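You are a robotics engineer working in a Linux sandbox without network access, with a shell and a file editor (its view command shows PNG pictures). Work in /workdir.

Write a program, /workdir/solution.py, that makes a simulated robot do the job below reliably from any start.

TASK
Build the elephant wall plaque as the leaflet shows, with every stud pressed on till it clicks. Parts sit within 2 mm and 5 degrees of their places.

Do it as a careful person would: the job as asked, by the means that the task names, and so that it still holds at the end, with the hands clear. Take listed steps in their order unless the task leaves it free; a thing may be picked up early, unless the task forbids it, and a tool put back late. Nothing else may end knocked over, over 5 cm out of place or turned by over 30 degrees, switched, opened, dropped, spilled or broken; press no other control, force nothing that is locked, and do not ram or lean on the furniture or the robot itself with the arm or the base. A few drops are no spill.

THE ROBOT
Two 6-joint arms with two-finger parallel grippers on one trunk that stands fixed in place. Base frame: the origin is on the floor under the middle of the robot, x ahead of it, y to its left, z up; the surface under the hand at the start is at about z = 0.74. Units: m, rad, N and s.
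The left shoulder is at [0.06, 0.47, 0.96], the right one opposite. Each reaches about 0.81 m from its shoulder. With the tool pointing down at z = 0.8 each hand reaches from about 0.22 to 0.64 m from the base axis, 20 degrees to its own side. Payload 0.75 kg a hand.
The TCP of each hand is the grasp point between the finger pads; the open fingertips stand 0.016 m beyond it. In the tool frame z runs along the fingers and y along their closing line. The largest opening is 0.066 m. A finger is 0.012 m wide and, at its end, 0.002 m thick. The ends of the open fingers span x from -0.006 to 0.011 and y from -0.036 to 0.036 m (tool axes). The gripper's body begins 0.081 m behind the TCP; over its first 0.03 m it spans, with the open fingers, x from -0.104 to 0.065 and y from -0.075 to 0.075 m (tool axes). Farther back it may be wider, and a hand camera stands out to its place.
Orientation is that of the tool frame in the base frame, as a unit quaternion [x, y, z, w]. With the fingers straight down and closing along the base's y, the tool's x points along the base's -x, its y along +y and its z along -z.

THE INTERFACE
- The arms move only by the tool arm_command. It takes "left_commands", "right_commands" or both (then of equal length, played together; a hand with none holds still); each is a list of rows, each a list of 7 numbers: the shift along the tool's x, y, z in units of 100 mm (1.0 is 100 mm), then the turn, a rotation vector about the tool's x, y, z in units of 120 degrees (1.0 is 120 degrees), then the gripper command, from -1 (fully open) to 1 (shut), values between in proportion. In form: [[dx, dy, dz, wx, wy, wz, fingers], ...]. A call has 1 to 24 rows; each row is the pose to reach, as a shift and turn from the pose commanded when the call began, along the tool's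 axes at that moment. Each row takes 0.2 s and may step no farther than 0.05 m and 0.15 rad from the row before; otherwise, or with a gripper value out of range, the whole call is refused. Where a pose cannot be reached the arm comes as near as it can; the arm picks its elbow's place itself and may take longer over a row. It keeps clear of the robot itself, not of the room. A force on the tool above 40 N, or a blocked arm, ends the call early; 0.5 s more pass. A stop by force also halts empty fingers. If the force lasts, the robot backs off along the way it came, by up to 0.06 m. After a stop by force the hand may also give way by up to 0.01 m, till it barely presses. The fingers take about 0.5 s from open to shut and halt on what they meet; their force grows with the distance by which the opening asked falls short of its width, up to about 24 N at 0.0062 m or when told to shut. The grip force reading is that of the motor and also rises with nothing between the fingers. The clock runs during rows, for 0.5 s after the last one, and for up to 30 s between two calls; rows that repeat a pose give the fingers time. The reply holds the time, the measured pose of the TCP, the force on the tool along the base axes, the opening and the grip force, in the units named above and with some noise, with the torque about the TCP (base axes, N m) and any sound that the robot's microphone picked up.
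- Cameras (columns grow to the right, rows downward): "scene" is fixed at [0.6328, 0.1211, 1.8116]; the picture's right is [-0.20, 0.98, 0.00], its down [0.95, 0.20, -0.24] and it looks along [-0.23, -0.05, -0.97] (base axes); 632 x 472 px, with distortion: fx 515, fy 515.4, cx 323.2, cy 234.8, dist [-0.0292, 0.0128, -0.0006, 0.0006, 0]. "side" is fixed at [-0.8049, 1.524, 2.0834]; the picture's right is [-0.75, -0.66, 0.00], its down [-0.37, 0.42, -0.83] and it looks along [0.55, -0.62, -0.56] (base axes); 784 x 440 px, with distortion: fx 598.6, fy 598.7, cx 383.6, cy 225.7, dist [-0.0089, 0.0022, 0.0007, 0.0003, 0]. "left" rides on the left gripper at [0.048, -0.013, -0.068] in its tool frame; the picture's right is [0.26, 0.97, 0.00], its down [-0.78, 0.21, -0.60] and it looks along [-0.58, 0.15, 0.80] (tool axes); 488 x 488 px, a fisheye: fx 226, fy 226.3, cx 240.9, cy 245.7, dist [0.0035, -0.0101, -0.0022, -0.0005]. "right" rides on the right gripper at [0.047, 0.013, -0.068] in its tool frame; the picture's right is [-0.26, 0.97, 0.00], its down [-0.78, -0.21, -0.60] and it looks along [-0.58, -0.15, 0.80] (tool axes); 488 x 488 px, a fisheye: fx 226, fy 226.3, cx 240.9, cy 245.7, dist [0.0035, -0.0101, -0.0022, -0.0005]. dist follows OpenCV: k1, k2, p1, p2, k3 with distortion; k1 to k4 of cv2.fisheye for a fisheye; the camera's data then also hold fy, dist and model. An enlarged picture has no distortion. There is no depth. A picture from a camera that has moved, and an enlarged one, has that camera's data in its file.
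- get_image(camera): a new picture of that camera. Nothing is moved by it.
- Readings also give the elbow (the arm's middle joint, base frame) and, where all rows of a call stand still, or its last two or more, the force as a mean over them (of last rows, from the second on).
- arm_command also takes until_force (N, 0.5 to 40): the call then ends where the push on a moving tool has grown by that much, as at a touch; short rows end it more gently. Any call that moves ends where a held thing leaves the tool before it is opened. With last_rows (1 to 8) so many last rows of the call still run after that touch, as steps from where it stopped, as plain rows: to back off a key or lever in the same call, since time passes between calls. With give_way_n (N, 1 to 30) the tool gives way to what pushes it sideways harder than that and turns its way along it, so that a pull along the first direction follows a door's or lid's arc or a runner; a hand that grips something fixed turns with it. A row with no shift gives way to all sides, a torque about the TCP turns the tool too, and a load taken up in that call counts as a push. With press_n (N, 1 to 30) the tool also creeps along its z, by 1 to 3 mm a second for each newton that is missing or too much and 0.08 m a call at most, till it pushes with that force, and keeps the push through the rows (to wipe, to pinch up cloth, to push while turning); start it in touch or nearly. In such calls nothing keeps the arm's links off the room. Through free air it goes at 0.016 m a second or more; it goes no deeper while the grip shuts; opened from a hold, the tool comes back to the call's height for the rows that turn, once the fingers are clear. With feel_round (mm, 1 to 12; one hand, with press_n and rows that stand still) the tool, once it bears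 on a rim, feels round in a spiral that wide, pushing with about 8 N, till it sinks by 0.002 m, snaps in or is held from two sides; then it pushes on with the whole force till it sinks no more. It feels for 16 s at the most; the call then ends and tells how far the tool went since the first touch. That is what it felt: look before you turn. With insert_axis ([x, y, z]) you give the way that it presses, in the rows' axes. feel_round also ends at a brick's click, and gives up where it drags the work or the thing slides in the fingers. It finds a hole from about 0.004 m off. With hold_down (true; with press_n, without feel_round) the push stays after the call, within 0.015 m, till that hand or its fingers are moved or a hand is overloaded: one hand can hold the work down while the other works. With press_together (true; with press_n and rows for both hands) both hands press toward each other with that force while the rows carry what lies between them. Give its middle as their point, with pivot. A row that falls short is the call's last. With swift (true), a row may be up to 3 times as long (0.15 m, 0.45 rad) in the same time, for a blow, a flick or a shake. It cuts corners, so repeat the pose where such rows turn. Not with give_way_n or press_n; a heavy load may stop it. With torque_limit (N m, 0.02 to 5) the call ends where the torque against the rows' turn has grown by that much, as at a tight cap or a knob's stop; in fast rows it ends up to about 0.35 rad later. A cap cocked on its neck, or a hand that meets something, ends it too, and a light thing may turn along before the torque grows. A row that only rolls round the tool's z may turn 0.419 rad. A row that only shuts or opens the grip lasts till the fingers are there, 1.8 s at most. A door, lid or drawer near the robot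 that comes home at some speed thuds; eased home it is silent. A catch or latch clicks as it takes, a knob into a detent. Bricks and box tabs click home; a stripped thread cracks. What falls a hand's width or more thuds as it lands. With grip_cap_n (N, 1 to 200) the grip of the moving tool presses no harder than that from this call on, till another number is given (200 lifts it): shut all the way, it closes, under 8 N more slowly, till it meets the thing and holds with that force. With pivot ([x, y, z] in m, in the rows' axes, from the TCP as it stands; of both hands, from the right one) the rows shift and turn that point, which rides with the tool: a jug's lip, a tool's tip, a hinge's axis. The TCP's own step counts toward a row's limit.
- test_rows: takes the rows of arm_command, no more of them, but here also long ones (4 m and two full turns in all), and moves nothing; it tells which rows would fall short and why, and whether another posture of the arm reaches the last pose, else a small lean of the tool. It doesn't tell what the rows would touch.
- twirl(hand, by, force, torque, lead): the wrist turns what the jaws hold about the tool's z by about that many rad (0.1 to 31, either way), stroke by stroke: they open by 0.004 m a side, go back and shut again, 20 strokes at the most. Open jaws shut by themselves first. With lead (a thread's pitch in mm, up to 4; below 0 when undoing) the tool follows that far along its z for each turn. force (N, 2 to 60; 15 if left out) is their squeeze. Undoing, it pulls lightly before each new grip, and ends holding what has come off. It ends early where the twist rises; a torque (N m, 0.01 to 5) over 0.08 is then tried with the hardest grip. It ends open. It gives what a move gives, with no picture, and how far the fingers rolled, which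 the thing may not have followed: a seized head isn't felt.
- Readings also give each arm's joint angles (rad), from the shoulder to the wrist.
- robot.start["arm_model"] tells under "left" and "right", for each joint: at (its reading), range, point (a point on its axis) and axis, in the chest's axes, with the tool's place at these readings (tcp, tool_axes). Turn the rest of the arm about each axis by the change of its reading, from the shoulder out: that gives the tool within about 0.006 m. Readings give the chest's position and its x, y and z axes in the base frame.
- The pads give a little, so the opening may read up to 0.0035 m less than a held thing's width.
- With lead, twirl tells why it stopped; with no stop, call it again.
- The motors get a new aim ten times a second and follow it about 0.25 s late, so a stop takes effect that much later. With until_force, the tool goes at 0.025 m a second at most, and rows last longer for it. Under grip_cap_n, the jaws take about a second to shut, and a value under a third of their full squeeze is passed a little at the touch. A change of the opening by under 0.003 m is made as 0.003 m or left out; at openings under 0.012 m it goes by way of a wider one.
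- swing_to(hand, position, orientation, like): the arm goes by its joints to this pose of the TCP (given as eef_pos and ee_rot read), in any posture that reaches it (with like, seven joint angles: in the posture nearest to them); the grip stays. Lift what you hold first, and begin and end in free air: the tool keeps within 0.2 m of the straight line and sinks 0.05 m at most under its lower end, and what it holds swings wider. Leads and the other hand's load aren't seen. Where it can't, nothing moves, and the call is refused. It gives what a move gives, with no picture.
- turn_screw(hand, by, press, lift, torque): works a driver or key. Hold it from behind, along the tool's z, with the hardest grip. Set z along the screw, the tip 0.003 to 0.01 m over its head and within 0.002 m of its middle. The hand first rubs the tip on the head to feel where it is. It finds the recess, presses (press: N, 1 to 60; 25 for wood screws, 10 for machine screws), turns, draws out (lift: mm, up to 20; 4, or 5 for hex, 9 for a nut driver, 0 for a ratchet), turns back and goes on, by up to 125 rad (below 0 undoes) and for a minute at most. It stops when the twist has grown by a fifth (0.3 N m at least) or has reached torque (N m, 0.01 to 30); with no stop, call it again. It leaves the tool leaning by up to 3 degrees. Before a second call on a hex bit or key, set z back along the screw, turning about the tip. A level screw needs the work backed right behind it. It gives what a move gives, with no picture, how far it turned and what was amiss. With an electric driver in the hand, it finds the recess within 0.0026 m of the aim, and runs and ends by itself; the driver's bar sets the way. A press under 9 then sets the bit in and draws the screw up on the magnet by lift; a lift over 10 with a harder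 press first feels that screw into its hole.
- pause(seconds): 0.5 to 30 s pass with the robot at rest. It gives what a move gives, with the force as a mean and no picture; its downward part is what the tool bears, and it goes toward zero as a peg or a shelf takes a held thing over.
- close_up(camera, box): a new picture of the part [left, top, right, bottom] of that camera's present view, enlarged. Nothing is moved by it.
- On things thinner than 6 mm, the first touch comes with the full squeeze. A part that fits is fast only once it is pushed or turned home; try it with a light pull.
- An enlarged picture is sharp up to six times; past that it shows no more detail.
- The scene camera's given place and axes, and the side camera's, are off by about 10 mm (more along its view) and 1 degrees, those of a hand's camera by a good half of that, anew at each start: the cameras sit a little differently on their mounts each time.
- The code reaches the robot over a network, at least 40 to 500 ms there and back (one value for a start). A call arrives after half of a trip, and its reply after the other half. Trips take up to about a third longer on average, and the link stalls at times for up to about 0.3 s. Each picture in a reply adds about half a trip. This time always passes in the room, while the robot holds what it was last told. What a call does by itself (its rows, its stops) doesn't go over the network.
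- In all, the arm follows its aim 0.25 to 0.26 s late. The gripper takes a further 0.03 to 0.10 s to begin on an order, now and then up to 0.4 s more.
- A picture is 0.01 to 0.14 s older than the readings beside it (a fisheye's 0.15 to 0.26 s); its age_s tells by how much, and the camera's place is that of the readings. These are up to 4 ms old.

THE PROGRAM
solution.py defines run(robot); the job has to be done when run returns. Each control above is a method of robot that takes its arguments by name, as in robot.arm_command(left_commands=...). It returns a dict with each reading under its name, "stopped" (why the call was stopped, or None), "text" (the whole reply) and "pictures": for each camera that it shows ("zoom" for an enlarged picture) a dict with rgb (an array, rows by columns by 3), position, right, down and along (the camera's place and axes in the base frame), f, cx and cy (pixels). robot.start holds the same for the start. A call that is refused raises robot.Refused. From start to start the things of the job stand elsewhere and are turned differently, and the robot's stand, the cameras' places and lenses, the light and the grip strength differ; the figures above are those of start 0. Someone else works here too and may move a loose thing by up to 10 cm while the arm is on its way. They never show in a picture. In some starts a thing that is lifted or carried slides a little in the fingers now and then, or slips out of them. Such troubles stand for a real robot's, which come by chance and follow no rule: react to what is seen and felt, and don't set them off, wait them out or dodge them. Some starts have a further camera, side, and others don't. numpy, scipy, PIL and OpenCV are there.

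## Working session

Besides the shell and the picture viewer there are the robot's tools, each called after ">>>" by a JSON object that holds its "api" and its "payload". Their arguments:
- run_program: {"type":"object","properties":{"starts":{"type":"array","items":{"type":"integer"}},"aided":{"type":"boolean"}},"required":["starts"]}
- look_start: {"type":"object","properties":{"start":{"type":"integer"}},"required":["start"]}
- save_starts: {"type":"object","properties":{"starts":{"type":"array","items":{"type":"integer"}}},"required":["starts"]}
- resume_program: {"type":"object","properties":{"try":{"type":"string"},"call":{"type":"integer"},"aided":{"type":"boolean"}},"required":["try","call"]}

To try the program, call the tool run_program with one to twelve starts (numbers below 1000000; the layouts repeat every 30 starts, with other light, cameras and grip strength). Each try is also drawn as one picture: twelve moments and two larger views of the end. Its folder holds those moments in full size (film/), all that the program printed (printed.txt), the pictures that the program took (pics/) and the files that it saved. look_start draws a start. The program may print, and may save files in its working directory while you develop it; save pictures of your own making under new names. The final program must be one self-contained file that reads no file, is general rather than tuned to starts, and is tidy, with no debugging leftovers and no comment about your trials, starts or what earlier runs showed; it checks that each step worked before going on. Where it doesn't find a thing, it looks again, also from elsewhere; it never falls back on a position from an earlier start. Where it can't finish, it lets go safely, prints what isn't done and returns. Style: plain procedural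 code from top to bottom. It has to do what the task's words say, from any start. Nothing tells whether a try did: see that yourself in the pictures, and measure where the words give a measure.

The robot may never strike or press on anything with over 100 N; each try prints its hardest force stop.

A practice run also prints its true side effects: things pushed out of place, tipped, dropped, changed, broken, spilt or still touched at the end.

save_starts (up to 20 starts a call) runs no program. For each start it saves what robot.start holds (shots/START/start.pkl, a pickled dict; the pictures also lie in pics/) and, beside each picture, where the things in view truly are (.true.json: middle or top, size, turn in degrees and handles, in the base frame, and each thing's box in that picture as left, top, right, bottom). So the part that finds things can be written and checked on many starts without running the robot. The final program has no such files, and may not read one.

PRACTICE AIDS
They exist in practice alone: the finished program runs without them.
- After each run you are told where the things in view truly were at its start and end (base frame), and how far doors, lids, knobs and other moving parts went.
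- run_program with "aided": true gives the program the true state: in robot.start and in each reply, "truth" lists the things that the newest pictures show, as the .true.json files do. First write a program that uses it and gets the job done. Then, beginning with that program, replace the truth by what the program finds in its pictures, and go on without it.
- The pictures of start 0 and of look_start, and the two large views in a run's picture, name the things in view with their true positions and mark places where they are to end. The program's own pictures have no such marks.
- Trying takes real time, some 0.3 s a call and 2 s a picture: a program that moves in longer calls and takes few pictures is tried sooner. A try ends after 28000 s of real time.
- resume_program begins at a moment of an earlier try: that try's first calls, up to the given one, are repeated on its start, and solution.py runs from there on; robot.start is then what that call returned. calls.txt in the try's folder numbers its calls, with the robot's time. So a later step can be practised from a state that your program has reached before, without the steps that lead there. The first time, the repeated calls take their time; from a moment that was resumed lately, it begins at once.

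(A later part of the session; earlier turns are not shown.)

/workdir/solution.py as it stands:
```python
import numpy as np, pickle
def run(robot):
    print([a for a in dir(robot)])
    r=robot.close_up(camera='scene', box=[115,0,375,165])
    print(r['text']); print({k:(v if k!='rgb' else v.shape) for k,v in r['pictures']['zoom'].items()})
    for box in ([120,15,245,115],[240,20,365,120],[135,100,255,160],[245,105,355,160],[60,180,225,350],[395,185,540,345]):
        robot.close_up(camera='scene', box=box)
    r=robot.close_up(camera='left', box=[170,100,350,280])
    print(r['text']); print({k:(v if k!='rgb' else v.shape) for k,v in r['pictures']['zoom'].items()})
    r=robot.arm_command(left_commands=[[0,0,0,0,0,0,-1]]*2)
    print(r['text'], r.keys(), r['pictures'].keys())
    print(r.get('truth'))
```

>>> {"api": "run_program", "payload": {"starts": [13], "aided": true}}

```text
start 13: the program ran to its end; ended at 3 s after 9 calls; force stops 0; side effects: none; picture: runs/002_start13/film.png
truly, at the start (base frame, m): elephant plaque middle [0.461, 0.124, 0.765], turned -78.0 degrees; elephant body middle [0.31, 0.444, 0.75], turned -92.0 degrees; elephant trunk middle [0.412, 0.503, 0.75], turned -92.0 degrees; red howdah middle [0.555, -0.122, 0.75], turned -86.0 degrees; elephant head middle [0.408, 0.379, 0.75], turned -92.0 degrees; saddle cloth middle [0.636, 0.5, 0.745], turned -10.0 degrees; elephant ear middle [0.517, 0.484, 0.75], turned -72.0 degrees; elephant leg middle [0.359, -0.118, 0.75], turned -86.0 degrees; elephant leg middle [0.351, -0.186, 0.75], turned -88.0 degrees; elephant leg middle [0.366, -0.23, 0.75], turned -86.0 degrees; elephant leg middle [0.37, -0.286, 0.75], turned -86.0 degrees; mirror stud middle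 [0.46, -0.153, 0.75], turned -149.0 degrees; mirror stud middle [0.483, -0.211, 0.75], turned -125.0 degrees; mirror stud middle [0.531, -0.193, 0.75], turned 127.0 degrees; mirror stud middle [0.491, -0.243, 0.75], turned -86.0 degrees; mirror stud middle [0.494, -0.285, 0.75], turned -86.0 degrees
truly, at the end (base frame, m): elephant plaque middle [0.461, 0.124, 0.765], turned -78.0 degrees; elephant body middle [0.31, 0.444, 0.75], turned -92.0 degrees; elephant trunk middle [0.412, 0.503, 0.75], turned -92.0 degrees; red howdah middle [0.555, -0.122, 0.75], turned -86.0 degrees; elephant head middle [0.408, 0.379, 0.75], turned -92.0 degrees; saddle cloth middle [0.636, 0.5, 0.745], turned -10.0 degrees; elephant ear middle [0.517, 0.484, 0.75], turned -72.0 degrees; elephant leg middle [0.359, -0.118, 0.75], turned -86.0 degrees; elephant leg middle [0.351, -0.186, 0.75], turned -88.0 degrees; elephant leg middle [0.366, -0.23, 0.75], turned -86.0 degrees; elephant leg middle [0.37, -0.286, 0.75], turned -86.0 degrees; mirror stud middle [0.46, -0.153, 0.75], turned -149.0 degrees; mirror stud middle [0.483, -0.211, 0.75], turned -125.0 degrees; mirror stud middle [0.531, -0.193, 0.75], turned 127.0 degrees; mirror stud middle [0.491, -0.243, 0.75], turned -86.0 degrees; mirror stud middle [0.494, -0.285, 0.75], turned -86.0 degrees
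que', 'right_gripper_width', 'right_grip_force', 'right_joint angles', 'right_elbow', "left joints allow a turn about the tool's z of", 'chest position', 'chest axes', 'truth', 'pictures']) dict_keys([])
[{'name': 'elephant plaque', 'centre': [0.461, 0.124, 0.765], 'size': [0.296, 0.208, 0.05], 'yaw': -78.0, 'tilt': 0, 'foot_top_z': [0.74, 0.79]}, {'name': 'elephant body', 'centre': [0.31, 0.444, 0.75], 'size': [0.179, 0.065, 0.01], 'yaw': -92.0, 'tilt': 0, 'foot_top_z': [0.745, 0.755]}, {'name': 'elephant trunk', 'centre': [0.412, 0.503, 0.75], 'size': [0.083, 0.082, 0.01], 'yaw': -92.0, 'tilt': 0, 'foot_top_z': [0.745, 0.755]}, {'name': 'red howdah', 'centre': [0.555, -0.122, 0.75], 'size': [0.051, 0.052, 0.01], 'yaw': -86.0, 'tilt': 0, 'foot_top_z': [0.745, 0.755]}, {'name': 'elephant head', 'centre': [0.408, 0.379, 0.75], 'size': [0.059, 0.06, 0.01], 'yaw': -92.0, 'tilt': 0, 'foot_top_z': [0.745, 0.755]}, {'name': 'saddle cloth', 'centre': [0.636, 0.5, 0.745], 'size': [0.061, 0.044, 0.01], 'yaw': -10.0, 'tilt': 0, 'foot_top_z': [0.74, 0.75]}, {'name': 'elephant ear', 'centre': [0.517, 0.484, 0.75], 'size': [0.04, 0.055, 0.01], 'yaw': -72.0, 'tilt': 0, 'foot_top_z': [0.745, 0.755]}, {'name': 'elephant leg', 'centre': [0.359, -0.118, 0.75], 'size': [0.027, 0.075, 0.01], 'yaw': -86.0, 'tilt': 0, 'foot_top_z': [0.745, 0.755]}, {'name': 'elephant leg', 'centre': [0.351, -0.186, 0.75], 'size': [0.027, 0.075, 0.01], 'yaw': -88.0, 'tilt': 0, 'foot_top_z': [0.745, 0.755]}, {'name': 'elephant leg', 'centre': [0.366, -0.23, 0.75], 'size': [0.027, 0.075, 0.01], 'yaw': -86.0, 'tilt': 0, 'foot_top_z': [0.745, 0.755]}, {'name': 'elephant leg', 'centre': [0.37, -0.286, 0.75], 'size': [0.027, 0.075, 0.01], 'yaw': -86.0, 'tilt': 0, 'foot_top_z': [0.745, 0.755]}, {'name': 'mirror stud',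 'centre': [0.46, -0.153, 0.75], 'size': [0.017, 0.017, 0.011], 'yaw': -149.0, 'tilt': 0, 'foot_top_z': [0.745, 0.756]}, {'name': 'mirror stud', 'centre': [0.483, -0.211, 0.75], 'size': [0.017, 0.017, 0.011], 'yaw': -125.0, 'tilt': 0, 'foot_top_z': [0.745, 0.756]}, {'name': 'mirror stud', 'centre': [0.531, -0.193, 0.75], 'size': [0.017, 0.017, 0.011], 'yaw': 127.0, 'tilt': 0, 'foot_top_z': [0.745, 0.756]}, {'name': 'mirror stud', 'centre': [0.491, -0.243, 0.75], 'size': [0.017, 0.017, 0.011], 'yaw': -86.0, 'tilt': 0, 'foot_top_z': [0.745, 0.756]}, {'name': 'mirror stud', 'centre': [0.494, -0.285, 0.75], 'size': [0.017, 0.017, 0.011], 'yaw': -86.0, 'tilt': 0, 'foot_top_z': [0.745, 0.756]}]
```

```bash
cd /workdir; ls -R runs/002_start13; cat runs/002_start13/printed.txt | cut -c1-900 | head -90; cat runs/002_start13/calls.txt
```

```text
runs/002_start13:
calls.txt
film
film.png
pics
printed.txt
solution.py

runs/002_start13/film:
00_0s.png
01_0s.png
02_0s.png
03_0s.png
04_0s.png
05_0s.png
06_3s.png
07_3s.png
08_3s.png
09_3s.png
10_3s.png
11_3s.png

runs/002_start13/pics:
000_left.json
000_left.png
000_right.json
000_right.png
000_scene.json
000_scene.png
000_side.json
000_side.png
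001_zoom.json
001_zoom.png
002_zoom.json
002_zoom.png
003_zoom.json
003_zoom.png
004_zoom.json
004_zoom.png
005_zoom.json
005_zoom.png
006_zoom.json
006_zoom.png
007_zoom.json
007_zoom.png
008_zoom.json
008_zoom.png
['Refused', '__class__', '__delattr__', '__dict__', '__dir__', '__doc__', '__eq__', '__firstlineno__', '__format__', '__ge__', '__getattr__', '__getattribute__', '__getstate__', '__gt__', '__hash__', '__init__', '__init_subclass__', '__le__', '__lt__', '__module__', '__ne__', '__new__', '__reduce__', '__reduce_ex__', '__repr__', '__setattr__', '__sizeof__', '__static_attributes__', '__str__', '__subclasshook__', '__weakref__', '_answer', '_n', 'start']
2.41 times; it has an f, cx and cy of its own
{'position': array([0.2027, 0.061 , 1.8086]), 'right': array([ 0.0679, -0.9977,  0.    ]), 'down': array([-0.9618, -0.0655, -0.2659]), 'along': array([ 0.2653,  0.0181, -0.964 ]), 'f': 1319.8, 'cx': 506.5, 'cy': 593.6, 'age_s': 0.043, 'rgb': (472, 632, 3)}
2.14 times; it has an f, cx and cy of its own
{'position': array([0.2827, 0.1146, 1.054 ]), 'right': array([-0.2525,  0.9674,  0.0221]), 'down': array([0.7875, 0.1921, 0.5857]), 'along': array([ 0.5624,  0.1653, -0.8103]), 'f': 484.0, 'cx': 184.6, 'cy': 405.7, 'age_s': 0.211, 'rgb': (488, 488, 3)}
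clock: 3.1
left_eef_pos: [0.3288, 0.1283, 0.986]
left_ee_rot: [0.002, 1.0, 0.01, -0.009]
left_ft_force: [-2.9, 4.8, -2.5]
left_mean force: [-3.19, 3.76, -1.73]
left_ft_torque: [-0.02, -0.09, -0.02]
left_gripper_width: 0.066
left_grip_force: 0.0
left_joint angles: [0.902, 0.291, 0.0, 1.428, 0.003, 1.449, 0.897]
left_elbow: [0.1491, 0.3581, 1.23]
right_eef_pos: [0.3667, -0.1997, 1.0062]
right_ee_rot: [-0.001, 1.0, -0.005, -0.007]
right_ft_force: [2.3, 2.4, 1.0]
right_mean force: [1.87, 2.03, 0.95]
right_ft_torque: [-0.13, 0.04, -0.02]
right_gripper_width: 0.066
right_grip_force: 0.2
right_joint angles: [0.723, 0.188, 0.0, 1.508, 0.002, 1.464, 0.717]
right_elbow: [0.146, -0.3941, 1.2441]
left joints allow a turn about the tool's z of: [3.84, -2.094]
chest position: [-0.0, 0.0002, 0.96]
chest axes: [[1.0, 0.0, 0.0], [0.0, 1.0, 0.0], [0.0, 0.0, 1.0]] dict_keys(['stopped', 'text', 'clock', 'left_eef_pos', 'left_ee_rot', 'left_ft_force', 'left_mean force', 'left_ft_torque', 'left_gripper_width', 'left_grip_force', 'left_joint angles', 'left_elbow', 'right_eef_pos', 'right_ee_rot', 'right_ft_force', 'right_mean force', 'right_ft_torque', 'right_gripper_width', 'right_grip_force', 'right_joint angles', 'right_elbow', "left joints allow a turn about the tool's z of", 'chest position', 'chest axes', 'truth', 'pictures']) dict_keys([])
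[{'name': 'elephant plaque', 'centre': [0.461, 0.124, 0.765], 'size': [0.296, 0.208, 0.05], 'yaw': -78.0, 'tilt': 0, 'foot_top_z': [0.74, 0.79]}, {'name': 'elephant body', 'centre': [0.31, 0.444, 0.75], 'size': [0.179, 0.065, 0.01], 'yaw': -92.0, 'tilt': 0, 'foot_top_z': [0.745, 0.755]}, {'name': 'elephant trunk', 'centre': [0.412, 0.503, 0.75], 'size': [0.083, 0.082, 0.01], 'yaw': -92.0, 'tilt': 0, 'foot_top_z': [0.745, 0.755]}, {'name': 'red howdah', 'centre': [0.555, -0.122, 0.75], 'size': [0.051, 0.052, 0.01], 'yaw': -86.0, 'tilt': 0, 'foot_top_z': [0.745, 0.755]}, {'name': 'elephant head', 'centre': [0.408, 0.379, 0.75], 'size': [0.059, 0.06, 0.01], 'yaw': -92.0, 'tilt': 0, 'foot_top_z': [0.745, 0.755]}, {'name': 'saddle cloth', 'centre': [0.636, 0.5, 0.745], 'size': [0.061, 0.044, 0.01], 'yaw': -10.0, 'tilt': 0, 'foot_top_z': [0.74, 0.75]}, {'name': 'elephant ear', 'centre': [0.517
1 0.1 s close_up
2 0.4 s close_up
3 0.6 s close_up
4 0.9 s close_up
5 1.1 s close_up
6 1.4 s close_up
7 1.6 s close_up
8 1.9 s close_up
9 3.1 s arm_command
```

```bash
cd /workdir; python3 -c "
import cv2, numpy as np
ims=[cv2.imread(f'runs/002_start13/pics/00{i}_zoom.png') for i in range(1,9)]
cv2.imwrite('/tmp/a.png',np.vstack([np.hstack(ims[1:3]),np.hstack(ims[3:5])]))
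cv2.imwrite('/tmp/b.png',np.vstack([np.hstack(ims[5:7]),np.hstack([ims[0],cv2.resize(ims[7],(632,472))])]))
"
```

```text
(no output)
```

View /tmp/a.png

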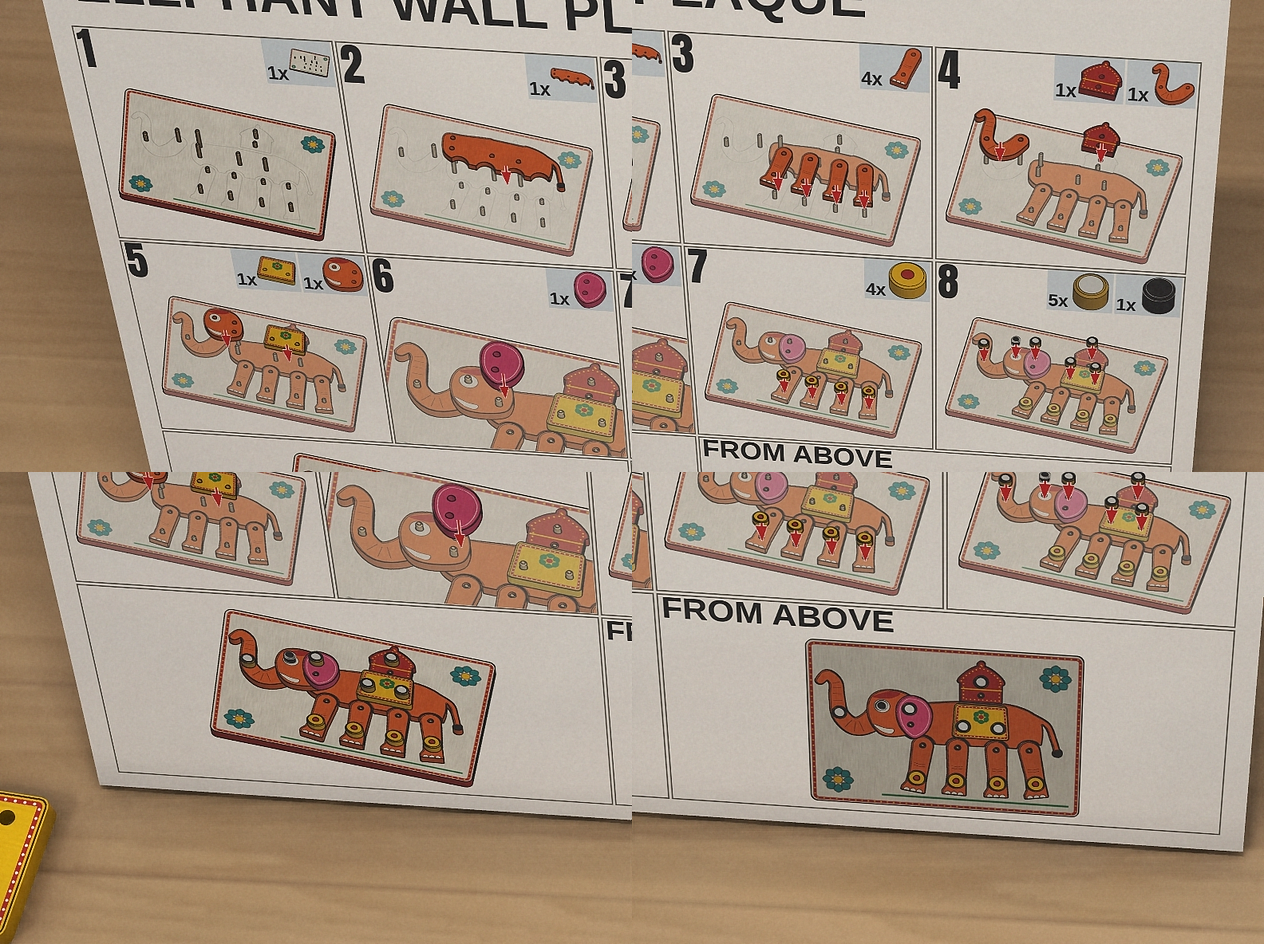

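View /tmp/b.png

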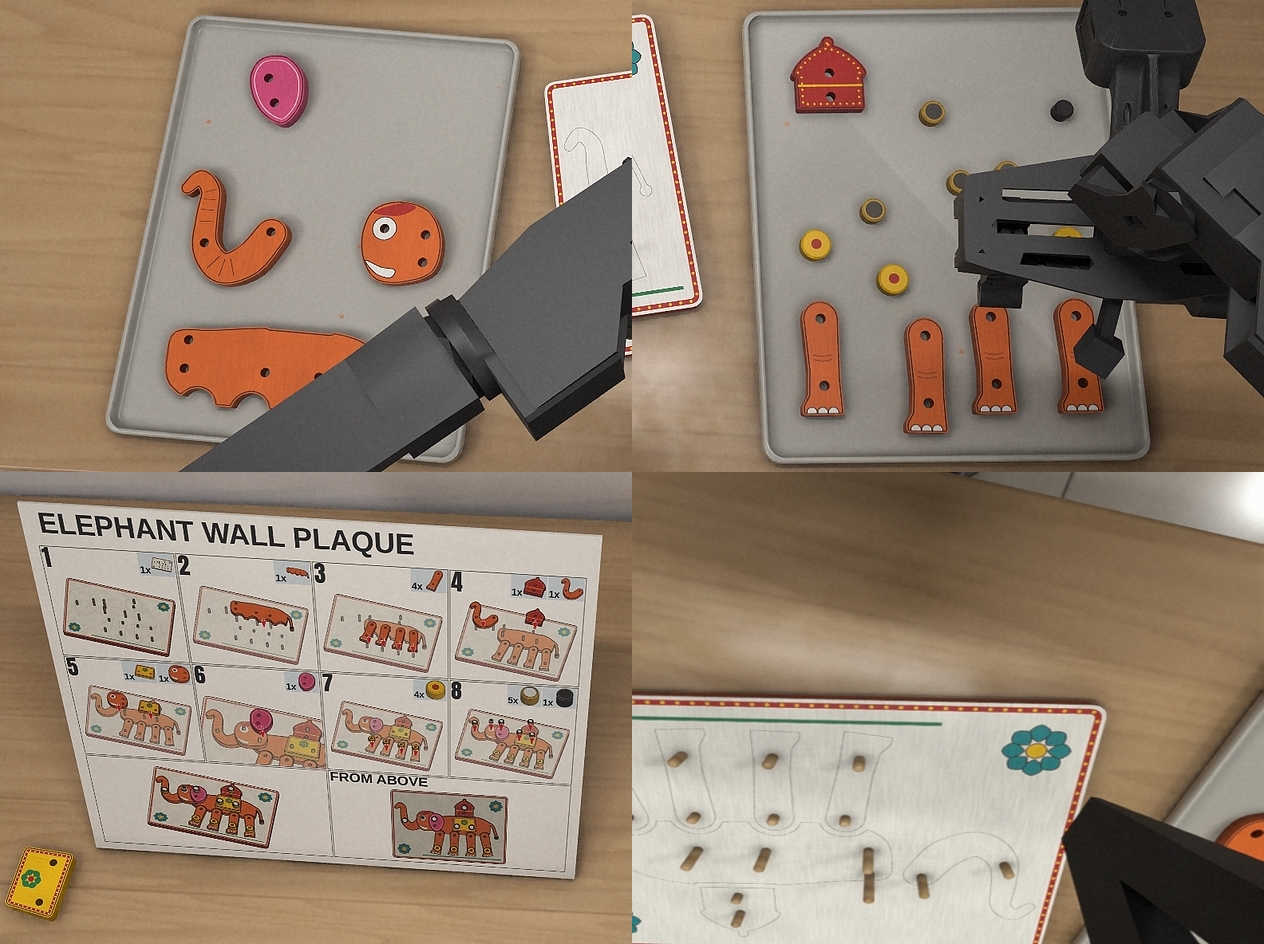

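```bash
cd /workdir; mkdir -p dev
cat > dev/explib.py <<'E'
import numpy as np, pickle, cv2, time
from scipy.spatial.transform import Rotation as Rot
np.set_printoptions(precision=4, suppress=True, linewidth=160)
S={}
LOG=[]
def call(name, **k):
    r=getattr(S['robot'],name)(**k)
    if 'left_eef_pos' in r: S['r']=r
    LOG.append((name,k,{a:b for a,b in r.items() if a!='pictures'},{c:{a:b for a,b in p.items() if a!='rgb'} for c,p in r.get('pictures',{}).items()}))
    return r
def pose(h):
    r=S['r']; return np.array(r[h+'_eef_pos']), Rot.from_quat(r[h+'_ee_rot']).as_matrix()
def down(yaw=0,tilt=0):
    return Rot.from_euler('z',yaw,degrees=True).as_matrix()@np.diag([-1.,1,-1])@Rot.from_euler('y',tilt,degrees=True).as_matrix()
def shift(h,dp,dR=np.eye(3),n=None,hold=0,**k):
    p,R=pose(h)
    d=R.T@np.array(dp); w=R.T@Rot.from_matrix(dR).as_rotvec()
    n=n or int(max(1,np.ceil(np.linalg.norm(d)/0.03),np.ceil(np.linalg.norm(w)/0.12)))
    g=S.get('g'+h,-1)
    rows=[list(d*10*i/n)+list(w*i/n/np.radians(120))+[g] for i in range(1,n+1)]
    rows+= [rows[-1]]*hold
    return call('arm_command',**{h+'_commands':[[float(x) for x in r] for r in rows]},**k)
def goto(h,p,R,it=1,**k):
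    for i in range(it):
        p0,R0=pose(h); r=shift(h,np.array(p)-p0,R@R0.T,**k)
    return r
def begin(robot):
    S['robot']=robot; S['r']=robot.start
def end():
    pickle.dump(LOG,open('log.pkl','wb'))
E
cat > dev/e1.py <<'E'
def run(robot):
    begin(robot)
    goto('left',[0.3,0.75,1.05],down(0)); goto('right',[0.3,-0.6,1.05],down(0))
    call('get_image',camera='scene')
    for box in ([255,190,425,330],[258,195,345,265],[335,200,422,270],[255,250,345,320],[330,255,420,325],[465,180,570,250],[465,230,575,295],[465,280,530,330],[480,345,550,400],[145,150,250,220],[135,200,250,275]):
        call('close_up',camera='scene',box=box)
    for p,yaw in (([0.40,0.108,0.92],0),([0.42,0.108,0.85],0),([0.43,0.15,0.82],0),([0.44,0.12,0.86],-60),([0.42,0.10,0.86],-130),([0.42,0.12,0.86],60)):
        goto('left',p,down(yaw),it=2,hold=2)
        print(pose('left')[0]-p, S['r']['left_joint angles'])
        call('get_image',camera='left')
        call('close_up',camera='left',box=[130,110,370,350])
        call('close_up',camera='left',box=[200,180,290,270])
    goto('left',[0.42,0.12,0.84],down(0),it=2)
    for ax in range(3):
        for sg in (1,-1,1):
            out=[]
            for i in range(10):
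                p0,R0=pose('left'); d=np.zeros(3); d[ax]=sg*0.001
                shift('left',d); p1,R1=pose('left')
                out.append(np.r_[(p1-p0)*1000,S['r']['left_ft_force']])
            print(ax,sg); print(np.round(np.array(out).T,1))
    end()
E
cat dev/explib.py dev/e1.py > solution.py
```

```text
(no output)
```

>>> {"api": "run_program", "payload": {"starts": [0]}}

```text
start 0: the program crashed; ended at 52 s after 40 calls; force stops 0; side effects: none; picture: runs/003_start0/film.png
truly, at the start (base frame, m): elephant plaque middle [0.438, 0.108, 0.765], turned -89.0 degrees; elephant body middle [0.272, 0.463, 0.75], turned -84.0 degrees; elephant trunk middle [0.366, 0.534, 0.75], turned -84.0 degrees; red howdah middle [0.482, -0.125, 0.75], turned -9.0 degrees; elephant head middle [0.378, 0.411, 0.75], turned -84.0 degrees; saddle cloth middle [0.604, 0.491, 0.745], turned -138.0 degrees; elephant ear middle [0.482, 0.421, 0.75], turned -84.0 degrees; elephant leg middle [0.305, -0.146, 0.75], turned -81.0 degrees; elephant leg middle [0.315, -0.201, 0.75], turned -81.0 degrees; elephant leg middle [0.324, -0.256, 0.75], turned -81.0 degrees; elephant leg middle [0.333, -0.311, 0.75], turned -81.0 degrees; mirror stud middle [0.427, -0.127, 0.75], turned -81.0 degrees; mirror stud middle [0.435, -0.17, 0.75], turned -81.0 degrees; mirror stud middle [0.469, -0.204, 0.75], turned -9.0 degrees; mirror stud middle [0.449, -0.257, 0.75], turned -81.0 degrees; mirror stud middle [0.456, -0.298, 0.75], turned -81.0 degrees
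truly, at the end (base frame, m): elephant plaque middle [0.438, 0.108, 0.765], turned -89.0 degrees; elephant body middle [0.272, 0.463, 0.75], turned -84.0 degrees; elephant trunk middle [0.366, 0.534, 0.75], turned -84.0 degrees; red howdah middle [0.482, -0.125, 0.75], turned -9.0 degrees; elephant head middle [0.378, 0.411, 0.75], turned -84.0 degrees; saddle cloth middle [0.604, 0.491, 0.745], turned -138.0 degrees; elephant ear middle [0.482, 0.421, 0.75], turned -84.0 degrees; elephant leg middle [0.305, -0.146, 0.75], turned -81.0 degrees; elephant leg middle [0.315, -0.201, 0.75], turned -81.0 degrees; elephant leg middle [0.324, -0.256, 0.75], turned -81.0 degrees; elephant leg middle [0.333, -0.311, 0.75], turned -81.0 degrees; mirror stud middle [0.427, -0.127, 0.75], turned -81.0 degrees; mirror stud middle [0.435, -0.17, 0.75], turned -81.0 degrees; mirror stud middle [0.469, -0.204, 0.75], turned -9.0 degrees; mirror stud middle [0.449, -0.257, 0.75], turned -81.0 degrees; mirror stud middle [0.456, -0.298, 0.75], turned -81.0 degrees
[-0.0006 -0.0009 -0.0005] [0.819, 0.538, 0.0, 1.262, 0.0, 1.342, 0.819]
[-0.0003 -0.0003 -0.0002] [0.789, 0.663, 0.0, 1.283, 0.002, 1.196, 0.789]
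[ 0.0006  0.0018 -0.0021] [0.709, 0.644, 0.0, 1.438, 0.002, 1.065, 0.709]
[-0.0001  0.0002  0.0014] [0.745, 0.668, 0.0, 1.232, 0.0, 1.243, -0.305]
[ 0.0005 -0.0005  0.0007] [0.799, 0.67, 0.0, 1.232, -0.003, 1.236, -1.47]
Traceback (most recent call last):
  File "solution.py", line 38, in run
    goto('left',p,down(yaw),it=2,hold=2)
    ~~~~^^^^^^^^^^^^^^^^^^^^^^^^^^^^^^^^
  File "solution.py", line 25, in goto
    p0,R0=pose(h); r=shift(h,np.array(p)-p0,R@R0.T,**k)
                     ~~~~~^^^^^^^^^^^^^^^^^^^^^^^^^^^^^
  File "solution.py", line 22, in shift
    return call('arm_command',**{h+'_commands':[[float(x) for x in r] for r in rows]},**k)
  File "solution.py", line 7, in call
    r=getattr(S['robot'],name)(**k)
Refused: the rows must be a list of 1 to 24 entries
```

```bash
cd /workdir; d=$(ls -d runs/* | tail -1); ls $d $d/pics | grep -v json | tr '\n' ' '; cat $d/printed.txt
```

```text
runs/003_start0: calls.txt film film.png pics printed.txt solution.py  runs/003_start0/pics: 000_left.png 000_right.png 000_scene.png 000_side.png 004_scene.png 005_zoom.png 006_zoom.png 007_zoom.png 008_zoom.png 009_zoom.png 010_zoom.png 011_zoom.png 012_zoom.png 014_zoom.png 015_zoom.png 016_zoom.png 020_left.png 021_zoom.png 022_zoom.png 026_left.png 027_zoom.png 028_zoom.png 032_left.png 033_zoom.png 034_zoom.png 038_left.png 039_zoom.png 040_zoom.png 044_left.png 045_zoom.png 046_zoom.png [-0.0006 -0.0009 -0.0005] [0.819, 0.538, 0.0, 1.262, 0.0, 1.342, 0.819]
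[-0.0003 -0.0003 -0.0002] [0.789, 0.663, 0.0, 1.283, 0.002, 1.196, 0.789]
[ 0.0006  0.0018 -0.0021] [0.709, 0.644, 0.0, 1.438, 0.002, 1.065, 0.709]
[-0.0001  0.0002  0.0014] [0.745, 0.668, 0.0, 1.232, 0.0, 1.243, -0.305]
[ 0.0005 -0.0005  0.0007] [0.799, 0.67, 0.0, 1.232, -0.003, 1.236, -1.47]
Traceback (most recent call last):
  File "solution.py", line 38, in run
    goto('left',p,down(yaw),it=2,hold=2)
    ~~~~^^^^^^^^^^^^^^^^^^^^^^^^^^^^^^^^
  File "solution.py", line 25, in goto
    p0,R0=pose(h); r=shift(h,np.array(p)-p0,R@R0.T,**k)
                     ~~~~~^^^^^^^^^^^^^^^^^^^^^^^^^^^^^
  File "solution.py", line 22, in shift
    return call('arm_command',**{h+'_commands':[[float(x) for x in r] for r in rows]},**k)
  File "solution.py", line 7, in call
    r=getattr(S['robot'],name)(**k)
Refused: the rows must be a list of 1 to 24 entries
```

```bash
cd /workdir; cat > dev/mont.py <<'E'
import sys,cv2,numpy as np
def mont(ims,cols,out='/tmp/a.png',scale=1.0,labels=None):
    ims=[cv2.imread(i) if isinstance(i,str) else i for i in ims]
    h=max(i.shape[0] for i in ims); w=max(i.shape[1] for i in ims)
    rows=(len(ims)+cols-1)//cols
    M=np.zeros((rows*h,cols*w,3),np.uint8)
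    for k,i in enumerate(ims):
        if i.ndim==2: i=cv2.cvtColor(i,cv2.COLOR_GRAY2BGR)
        M[k//cols*h:k//cols*h+i.shape[0],k%cols*w:k%cols*w+i.shape[1]]=i
        if labels: cv2.putText(M,str(labels[k]),(k%cols*w+4,k//cols*h+int(16/scale)),0,0.5/scale,(0,255,255),max(1,int(1/scale+.5)))
    if scale!=1: M=cv2.resize(M,None,fx=scale,fy=scale,interpolation=cv2.INTER_AREA if scale<1 else cv2.INTER_CUBIC)
    cv2.imwrite(out,M)
if __name__=='__main__':
    mont(sys.argv[4:],int(sys.argv[2]),sys.argv[1],float(sys.argv[3]),[a.split('/')[-1][:-4] for a in sys.argv[4:]])
E
P=runs/003_start0/pics; python3 dev/mont.py /tmp/a.png 3 1 $P/0{20,21,22,32,33,34,44,45,46}_*.png;  python3 dev/mont.py /tmp/b.png 3 1 $P/0{05,06,07,10,11,12,14,15,16}_*.png
```

```text
(no output)
```

View /tmp/a.png

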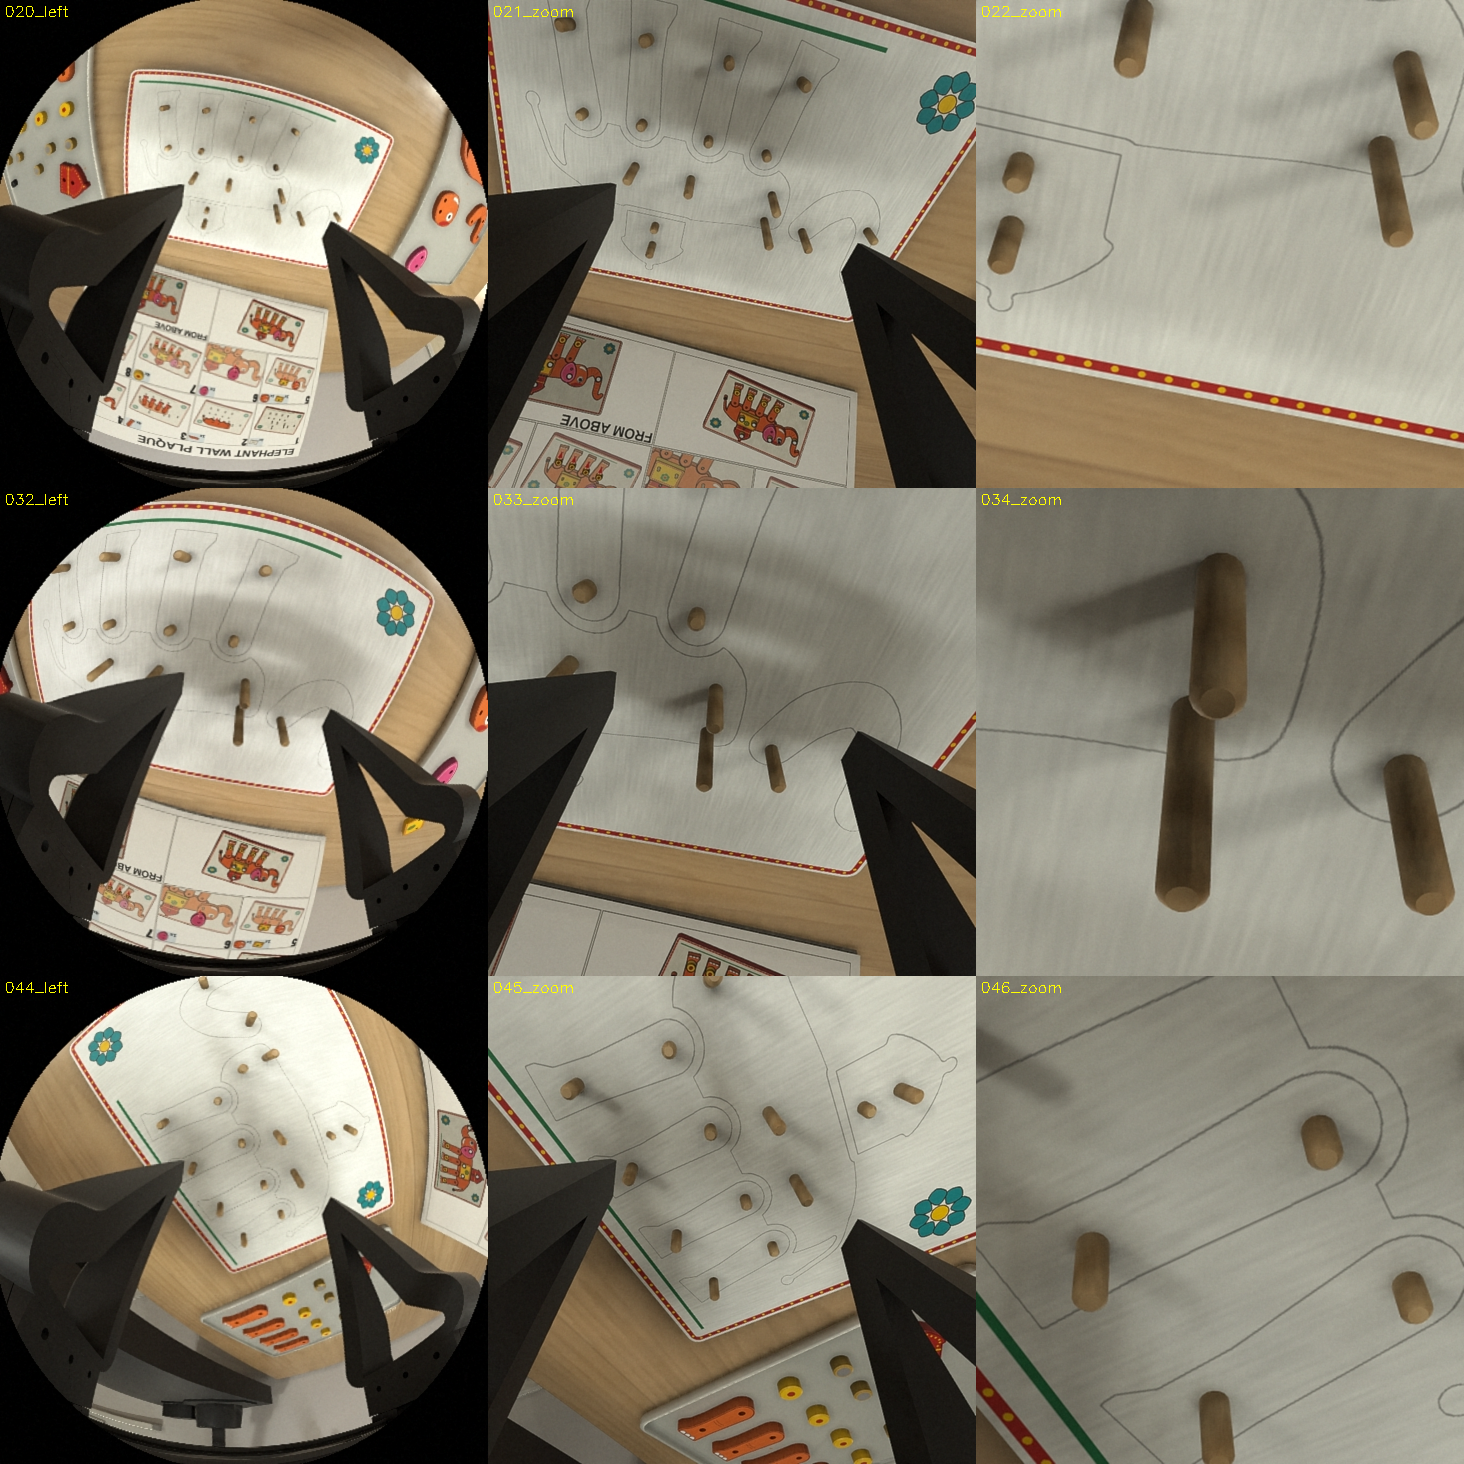

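View /tmp/b.png

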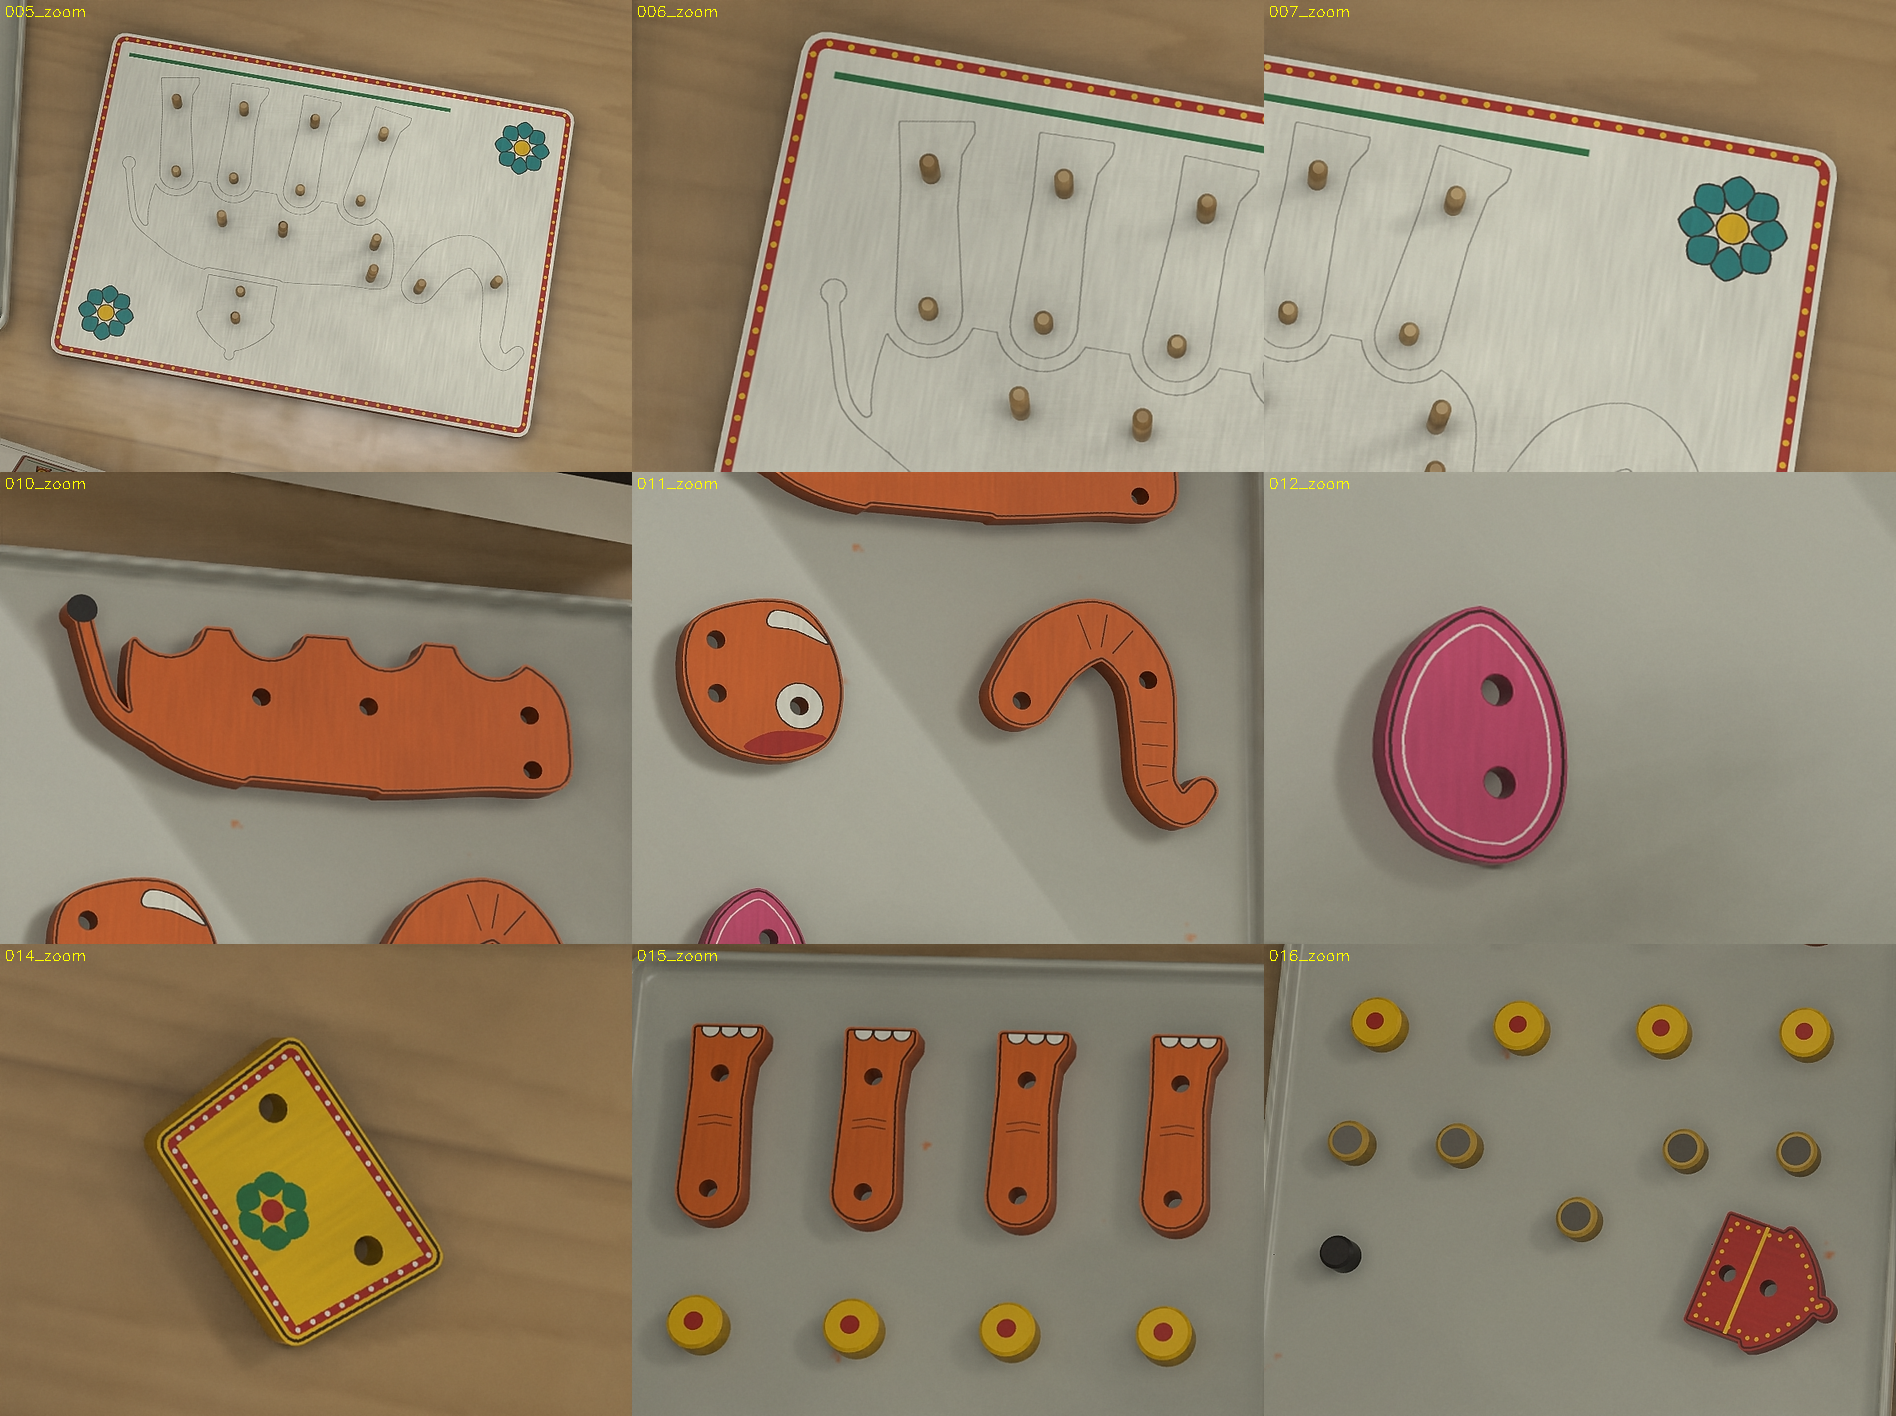

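```bash
cd /workdir; cat > dev/cam.py <<'E'
import numpy as np, cv2, json, pickle, sys
from scipy.spatial.transform import Rotation as Rot
from scipy.optimize import least_squares
from scipy.ndimage import map_coordinates, gaussian_filter1d
np.set_printoptions(precision=4, suppress=True, linewidth=170)
def load(path):
    p=json.load(open(path[:-4]+'.json')); p['rgb']=cv2.imread(path)[:,:,::-1].copy(); return p
def T_of(R,t):
    T=np.eye(4); T[:3,:3]=R; T[:3,3]=t; return T
def camT(p):
    return T_of(Rot.from_matrix(np.array([p['right'],p['down'],p['along']]).T).as_matrix(),p['position'])
def exp6(v): return T_of(Rot.from_rotvec(v[3:6]).as_matrix(),v[:3])
def log6(T): return np.r_[T[:3,3],Rot.from_matrix(T[:3,:3]).as_rotvec()]
def app(T,P): return np.asarray(P)@T[:3,:3].T+T[:3,3]
inv=np.linalg.inv
def proj(p,X):
    x,y,z=X[...,0],X[...,1],X[...,2]; m=p.get('model')
    if m=='fisheye':
        r=np.hypot(x,y)+1e-12; t=np.arctan2(r,z); k=p['dist']; t2=t*t
        s=t*(1+t2*(k[0]+t2*(k[1]+t2*(k[2]+t2*k[3]))))/r; u,v=x*s,y*s
    else:
        u,v=x/z,y/z
        if m=='radial':
            k=p['dist']; r2=u*u+v*v; s=1+r2*(k[0]+r2*(k[1]+r2*k[4]))
            u,v=u*s+2*k[2]*u*v+k[3]*(r2+2*u*u), v*s+k[2]*(r2+2*v*v)+2*k[3]*u*v
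    return np.stack([u*p['f']+p['cx'],v*p.get('fy',p['f'])+p['cy']],-1)
def samp(img,uv,interp=cv2.INTER_CUBIC):
    uv=uv.astype(np.float32); return cv2.remap(img,uv[...,0],uv[...,1],interp)
def ortho(p,T,x0,x1,y0,y1,res,z=0):
    xs=np.arange(x0,x1+1e-9,res); ys=np.arange(y1,y0-1e-9,-res)
    X,Y=np.meshgrid(xs,ys); P=np.stack([X,Y,np.full_like(X,z)],-1)
    uv=proj(p,app(T,P)); h,w=p['rgb'].shape[:2]
    ok=(uv[...,0]>1)&(uv[...,0]<w-2)&(uv[...,1]>1)&(uv[...,1]<h-2)
    return samp(p['rgb'].astype(np.float32),uv),ok
E
cat > dev/m1.py <<'E'
from cam import *
P='../runs/003_start0/pics/'
z=[load(P+f'00{i}_zoom.png') for i in range(5,10)]
print([(p['f'],p['cx'],p['cy']) for p in z])
# flowers by hand for a first pose
C=camT(z[0]); W=T_of(Rot.from_euler('z',-89,degrees=True).as_matrix(),[0.438,0.108,0.752])
T=inv(C)@W
pts=np.array([[.148,-.104,0],[-.148,-.104,0],[-.148,.104,0],[.148,.104,0]]); uv=np.array([[115,31],[576,111],[528,439],[49,352]])
T0=T
r=least_squares(lambda v:(proj(z[0],app(T0@exp6(v),pts))-uv).ravel(),np.zeros(6)); T=T0@exp6(r.x); print(r.fun,r.x)
# edges: white rim -> outside
E=[]
for s in (-1,1):
    for x in np.arange(-.135,.136,.003): E.append([x,s*.104,0,s])
    for y in np.arange(-.09,.091,.003): E.append([s*.148,y,s,0])
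E=np.array(E); Pm=np.c_[E[:,:2],np.zeros(len(E))]; N=np.c_[E[:,2:],np.zeros(len(E))]
for it,rg in enumerate((.003,.001,.001)):
    obs=[]
    t=np.arange(-rg,rg,.00005)
    for p in z[1:]:
        uv=proj(p,app(T,Pm[:,None]+t[None,:,None]*N[:,None])); ok=((uv>3)&(uv<[628,468])).all((1,2))
        g=samp(p['rgb'].astype(np.float32),uv)[...,2]; d=-gaussian_filter1d(g,4,axis=1,order=1,mode='nearest')
        if it==0: d=d+0*t; k=np.array([np.where(a>0.5*a.max())[0][-1] for a in d])
        else: k=d.argmax(1)
        obs.append((p,ok,uv[np.arange(len(k)),k]))
    def res(v):
        out=[]
        for p,ok,uv in obs:
            Tq=T@exp6(v); ray=np.c_[(uv-[p['cx'],p['cy']])/p['f'],np.ones(len(uv))]@Tq[:3,:3]; o=inv(Tq)[:3,3]
            X=o+ray*(-o[2]/ray[:,2:]); out.append((((X-Pm)*N).sum(1)-v[6]*np.abs(N[:,1]))[ok]*1000)
        return np.concatenate(out)
    r=least_squares(res,np.zeros(7),loss='soft_l1',f_scale=.1,x_scale=.001); T=T@exp6(r.x); print(np.median(np.abs(r.fun)),r.x)
print(log6(C@T))
pickle.dump(T,open('T_scene0.pkl','wb'))
acc=0;w=0
for p in z[1:]:
    o,ok=ortho(p,T,-.155,.155,-.11,.11,.0002); acc=acc+o*ok[...,None]; w=w+ok[...,None]
cv2.imwrite('/tmp/a.png',(acc/np.maximum(w,1))[...,::-1].clip(0,255).astype(np.uint8))
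E
cd dev; python3 m1.py
```

```text
[(1735.9, 259.2, 151.0), (3478.1, 462.8, 268.4), (3478.1, -58.0, 234.7), (3474.0, 473.0, -102.8), (3469.9, -33.8, -136.2)]
[ 0.4188 -0.1206 -0.3411 -0.2465  0.0744  0.1884 -0.1462  0.1642] [-0.0061 -0.0144  0.     -0.0155 -0.0009  0.0088]Traceback (most recent call last):
  File "/workdir/dev/m1.py", line 23, in <module>
    if it==0: d=d+0*t; k=np.array([np.where(a>0.5*a.max())[0][-1] for a in d])
                                   ~~~~~~~~~~~~~~~~~~~~~~~~~~^^^^
IndexError: index -1 is out of bounds for axis 0 with size 0
```

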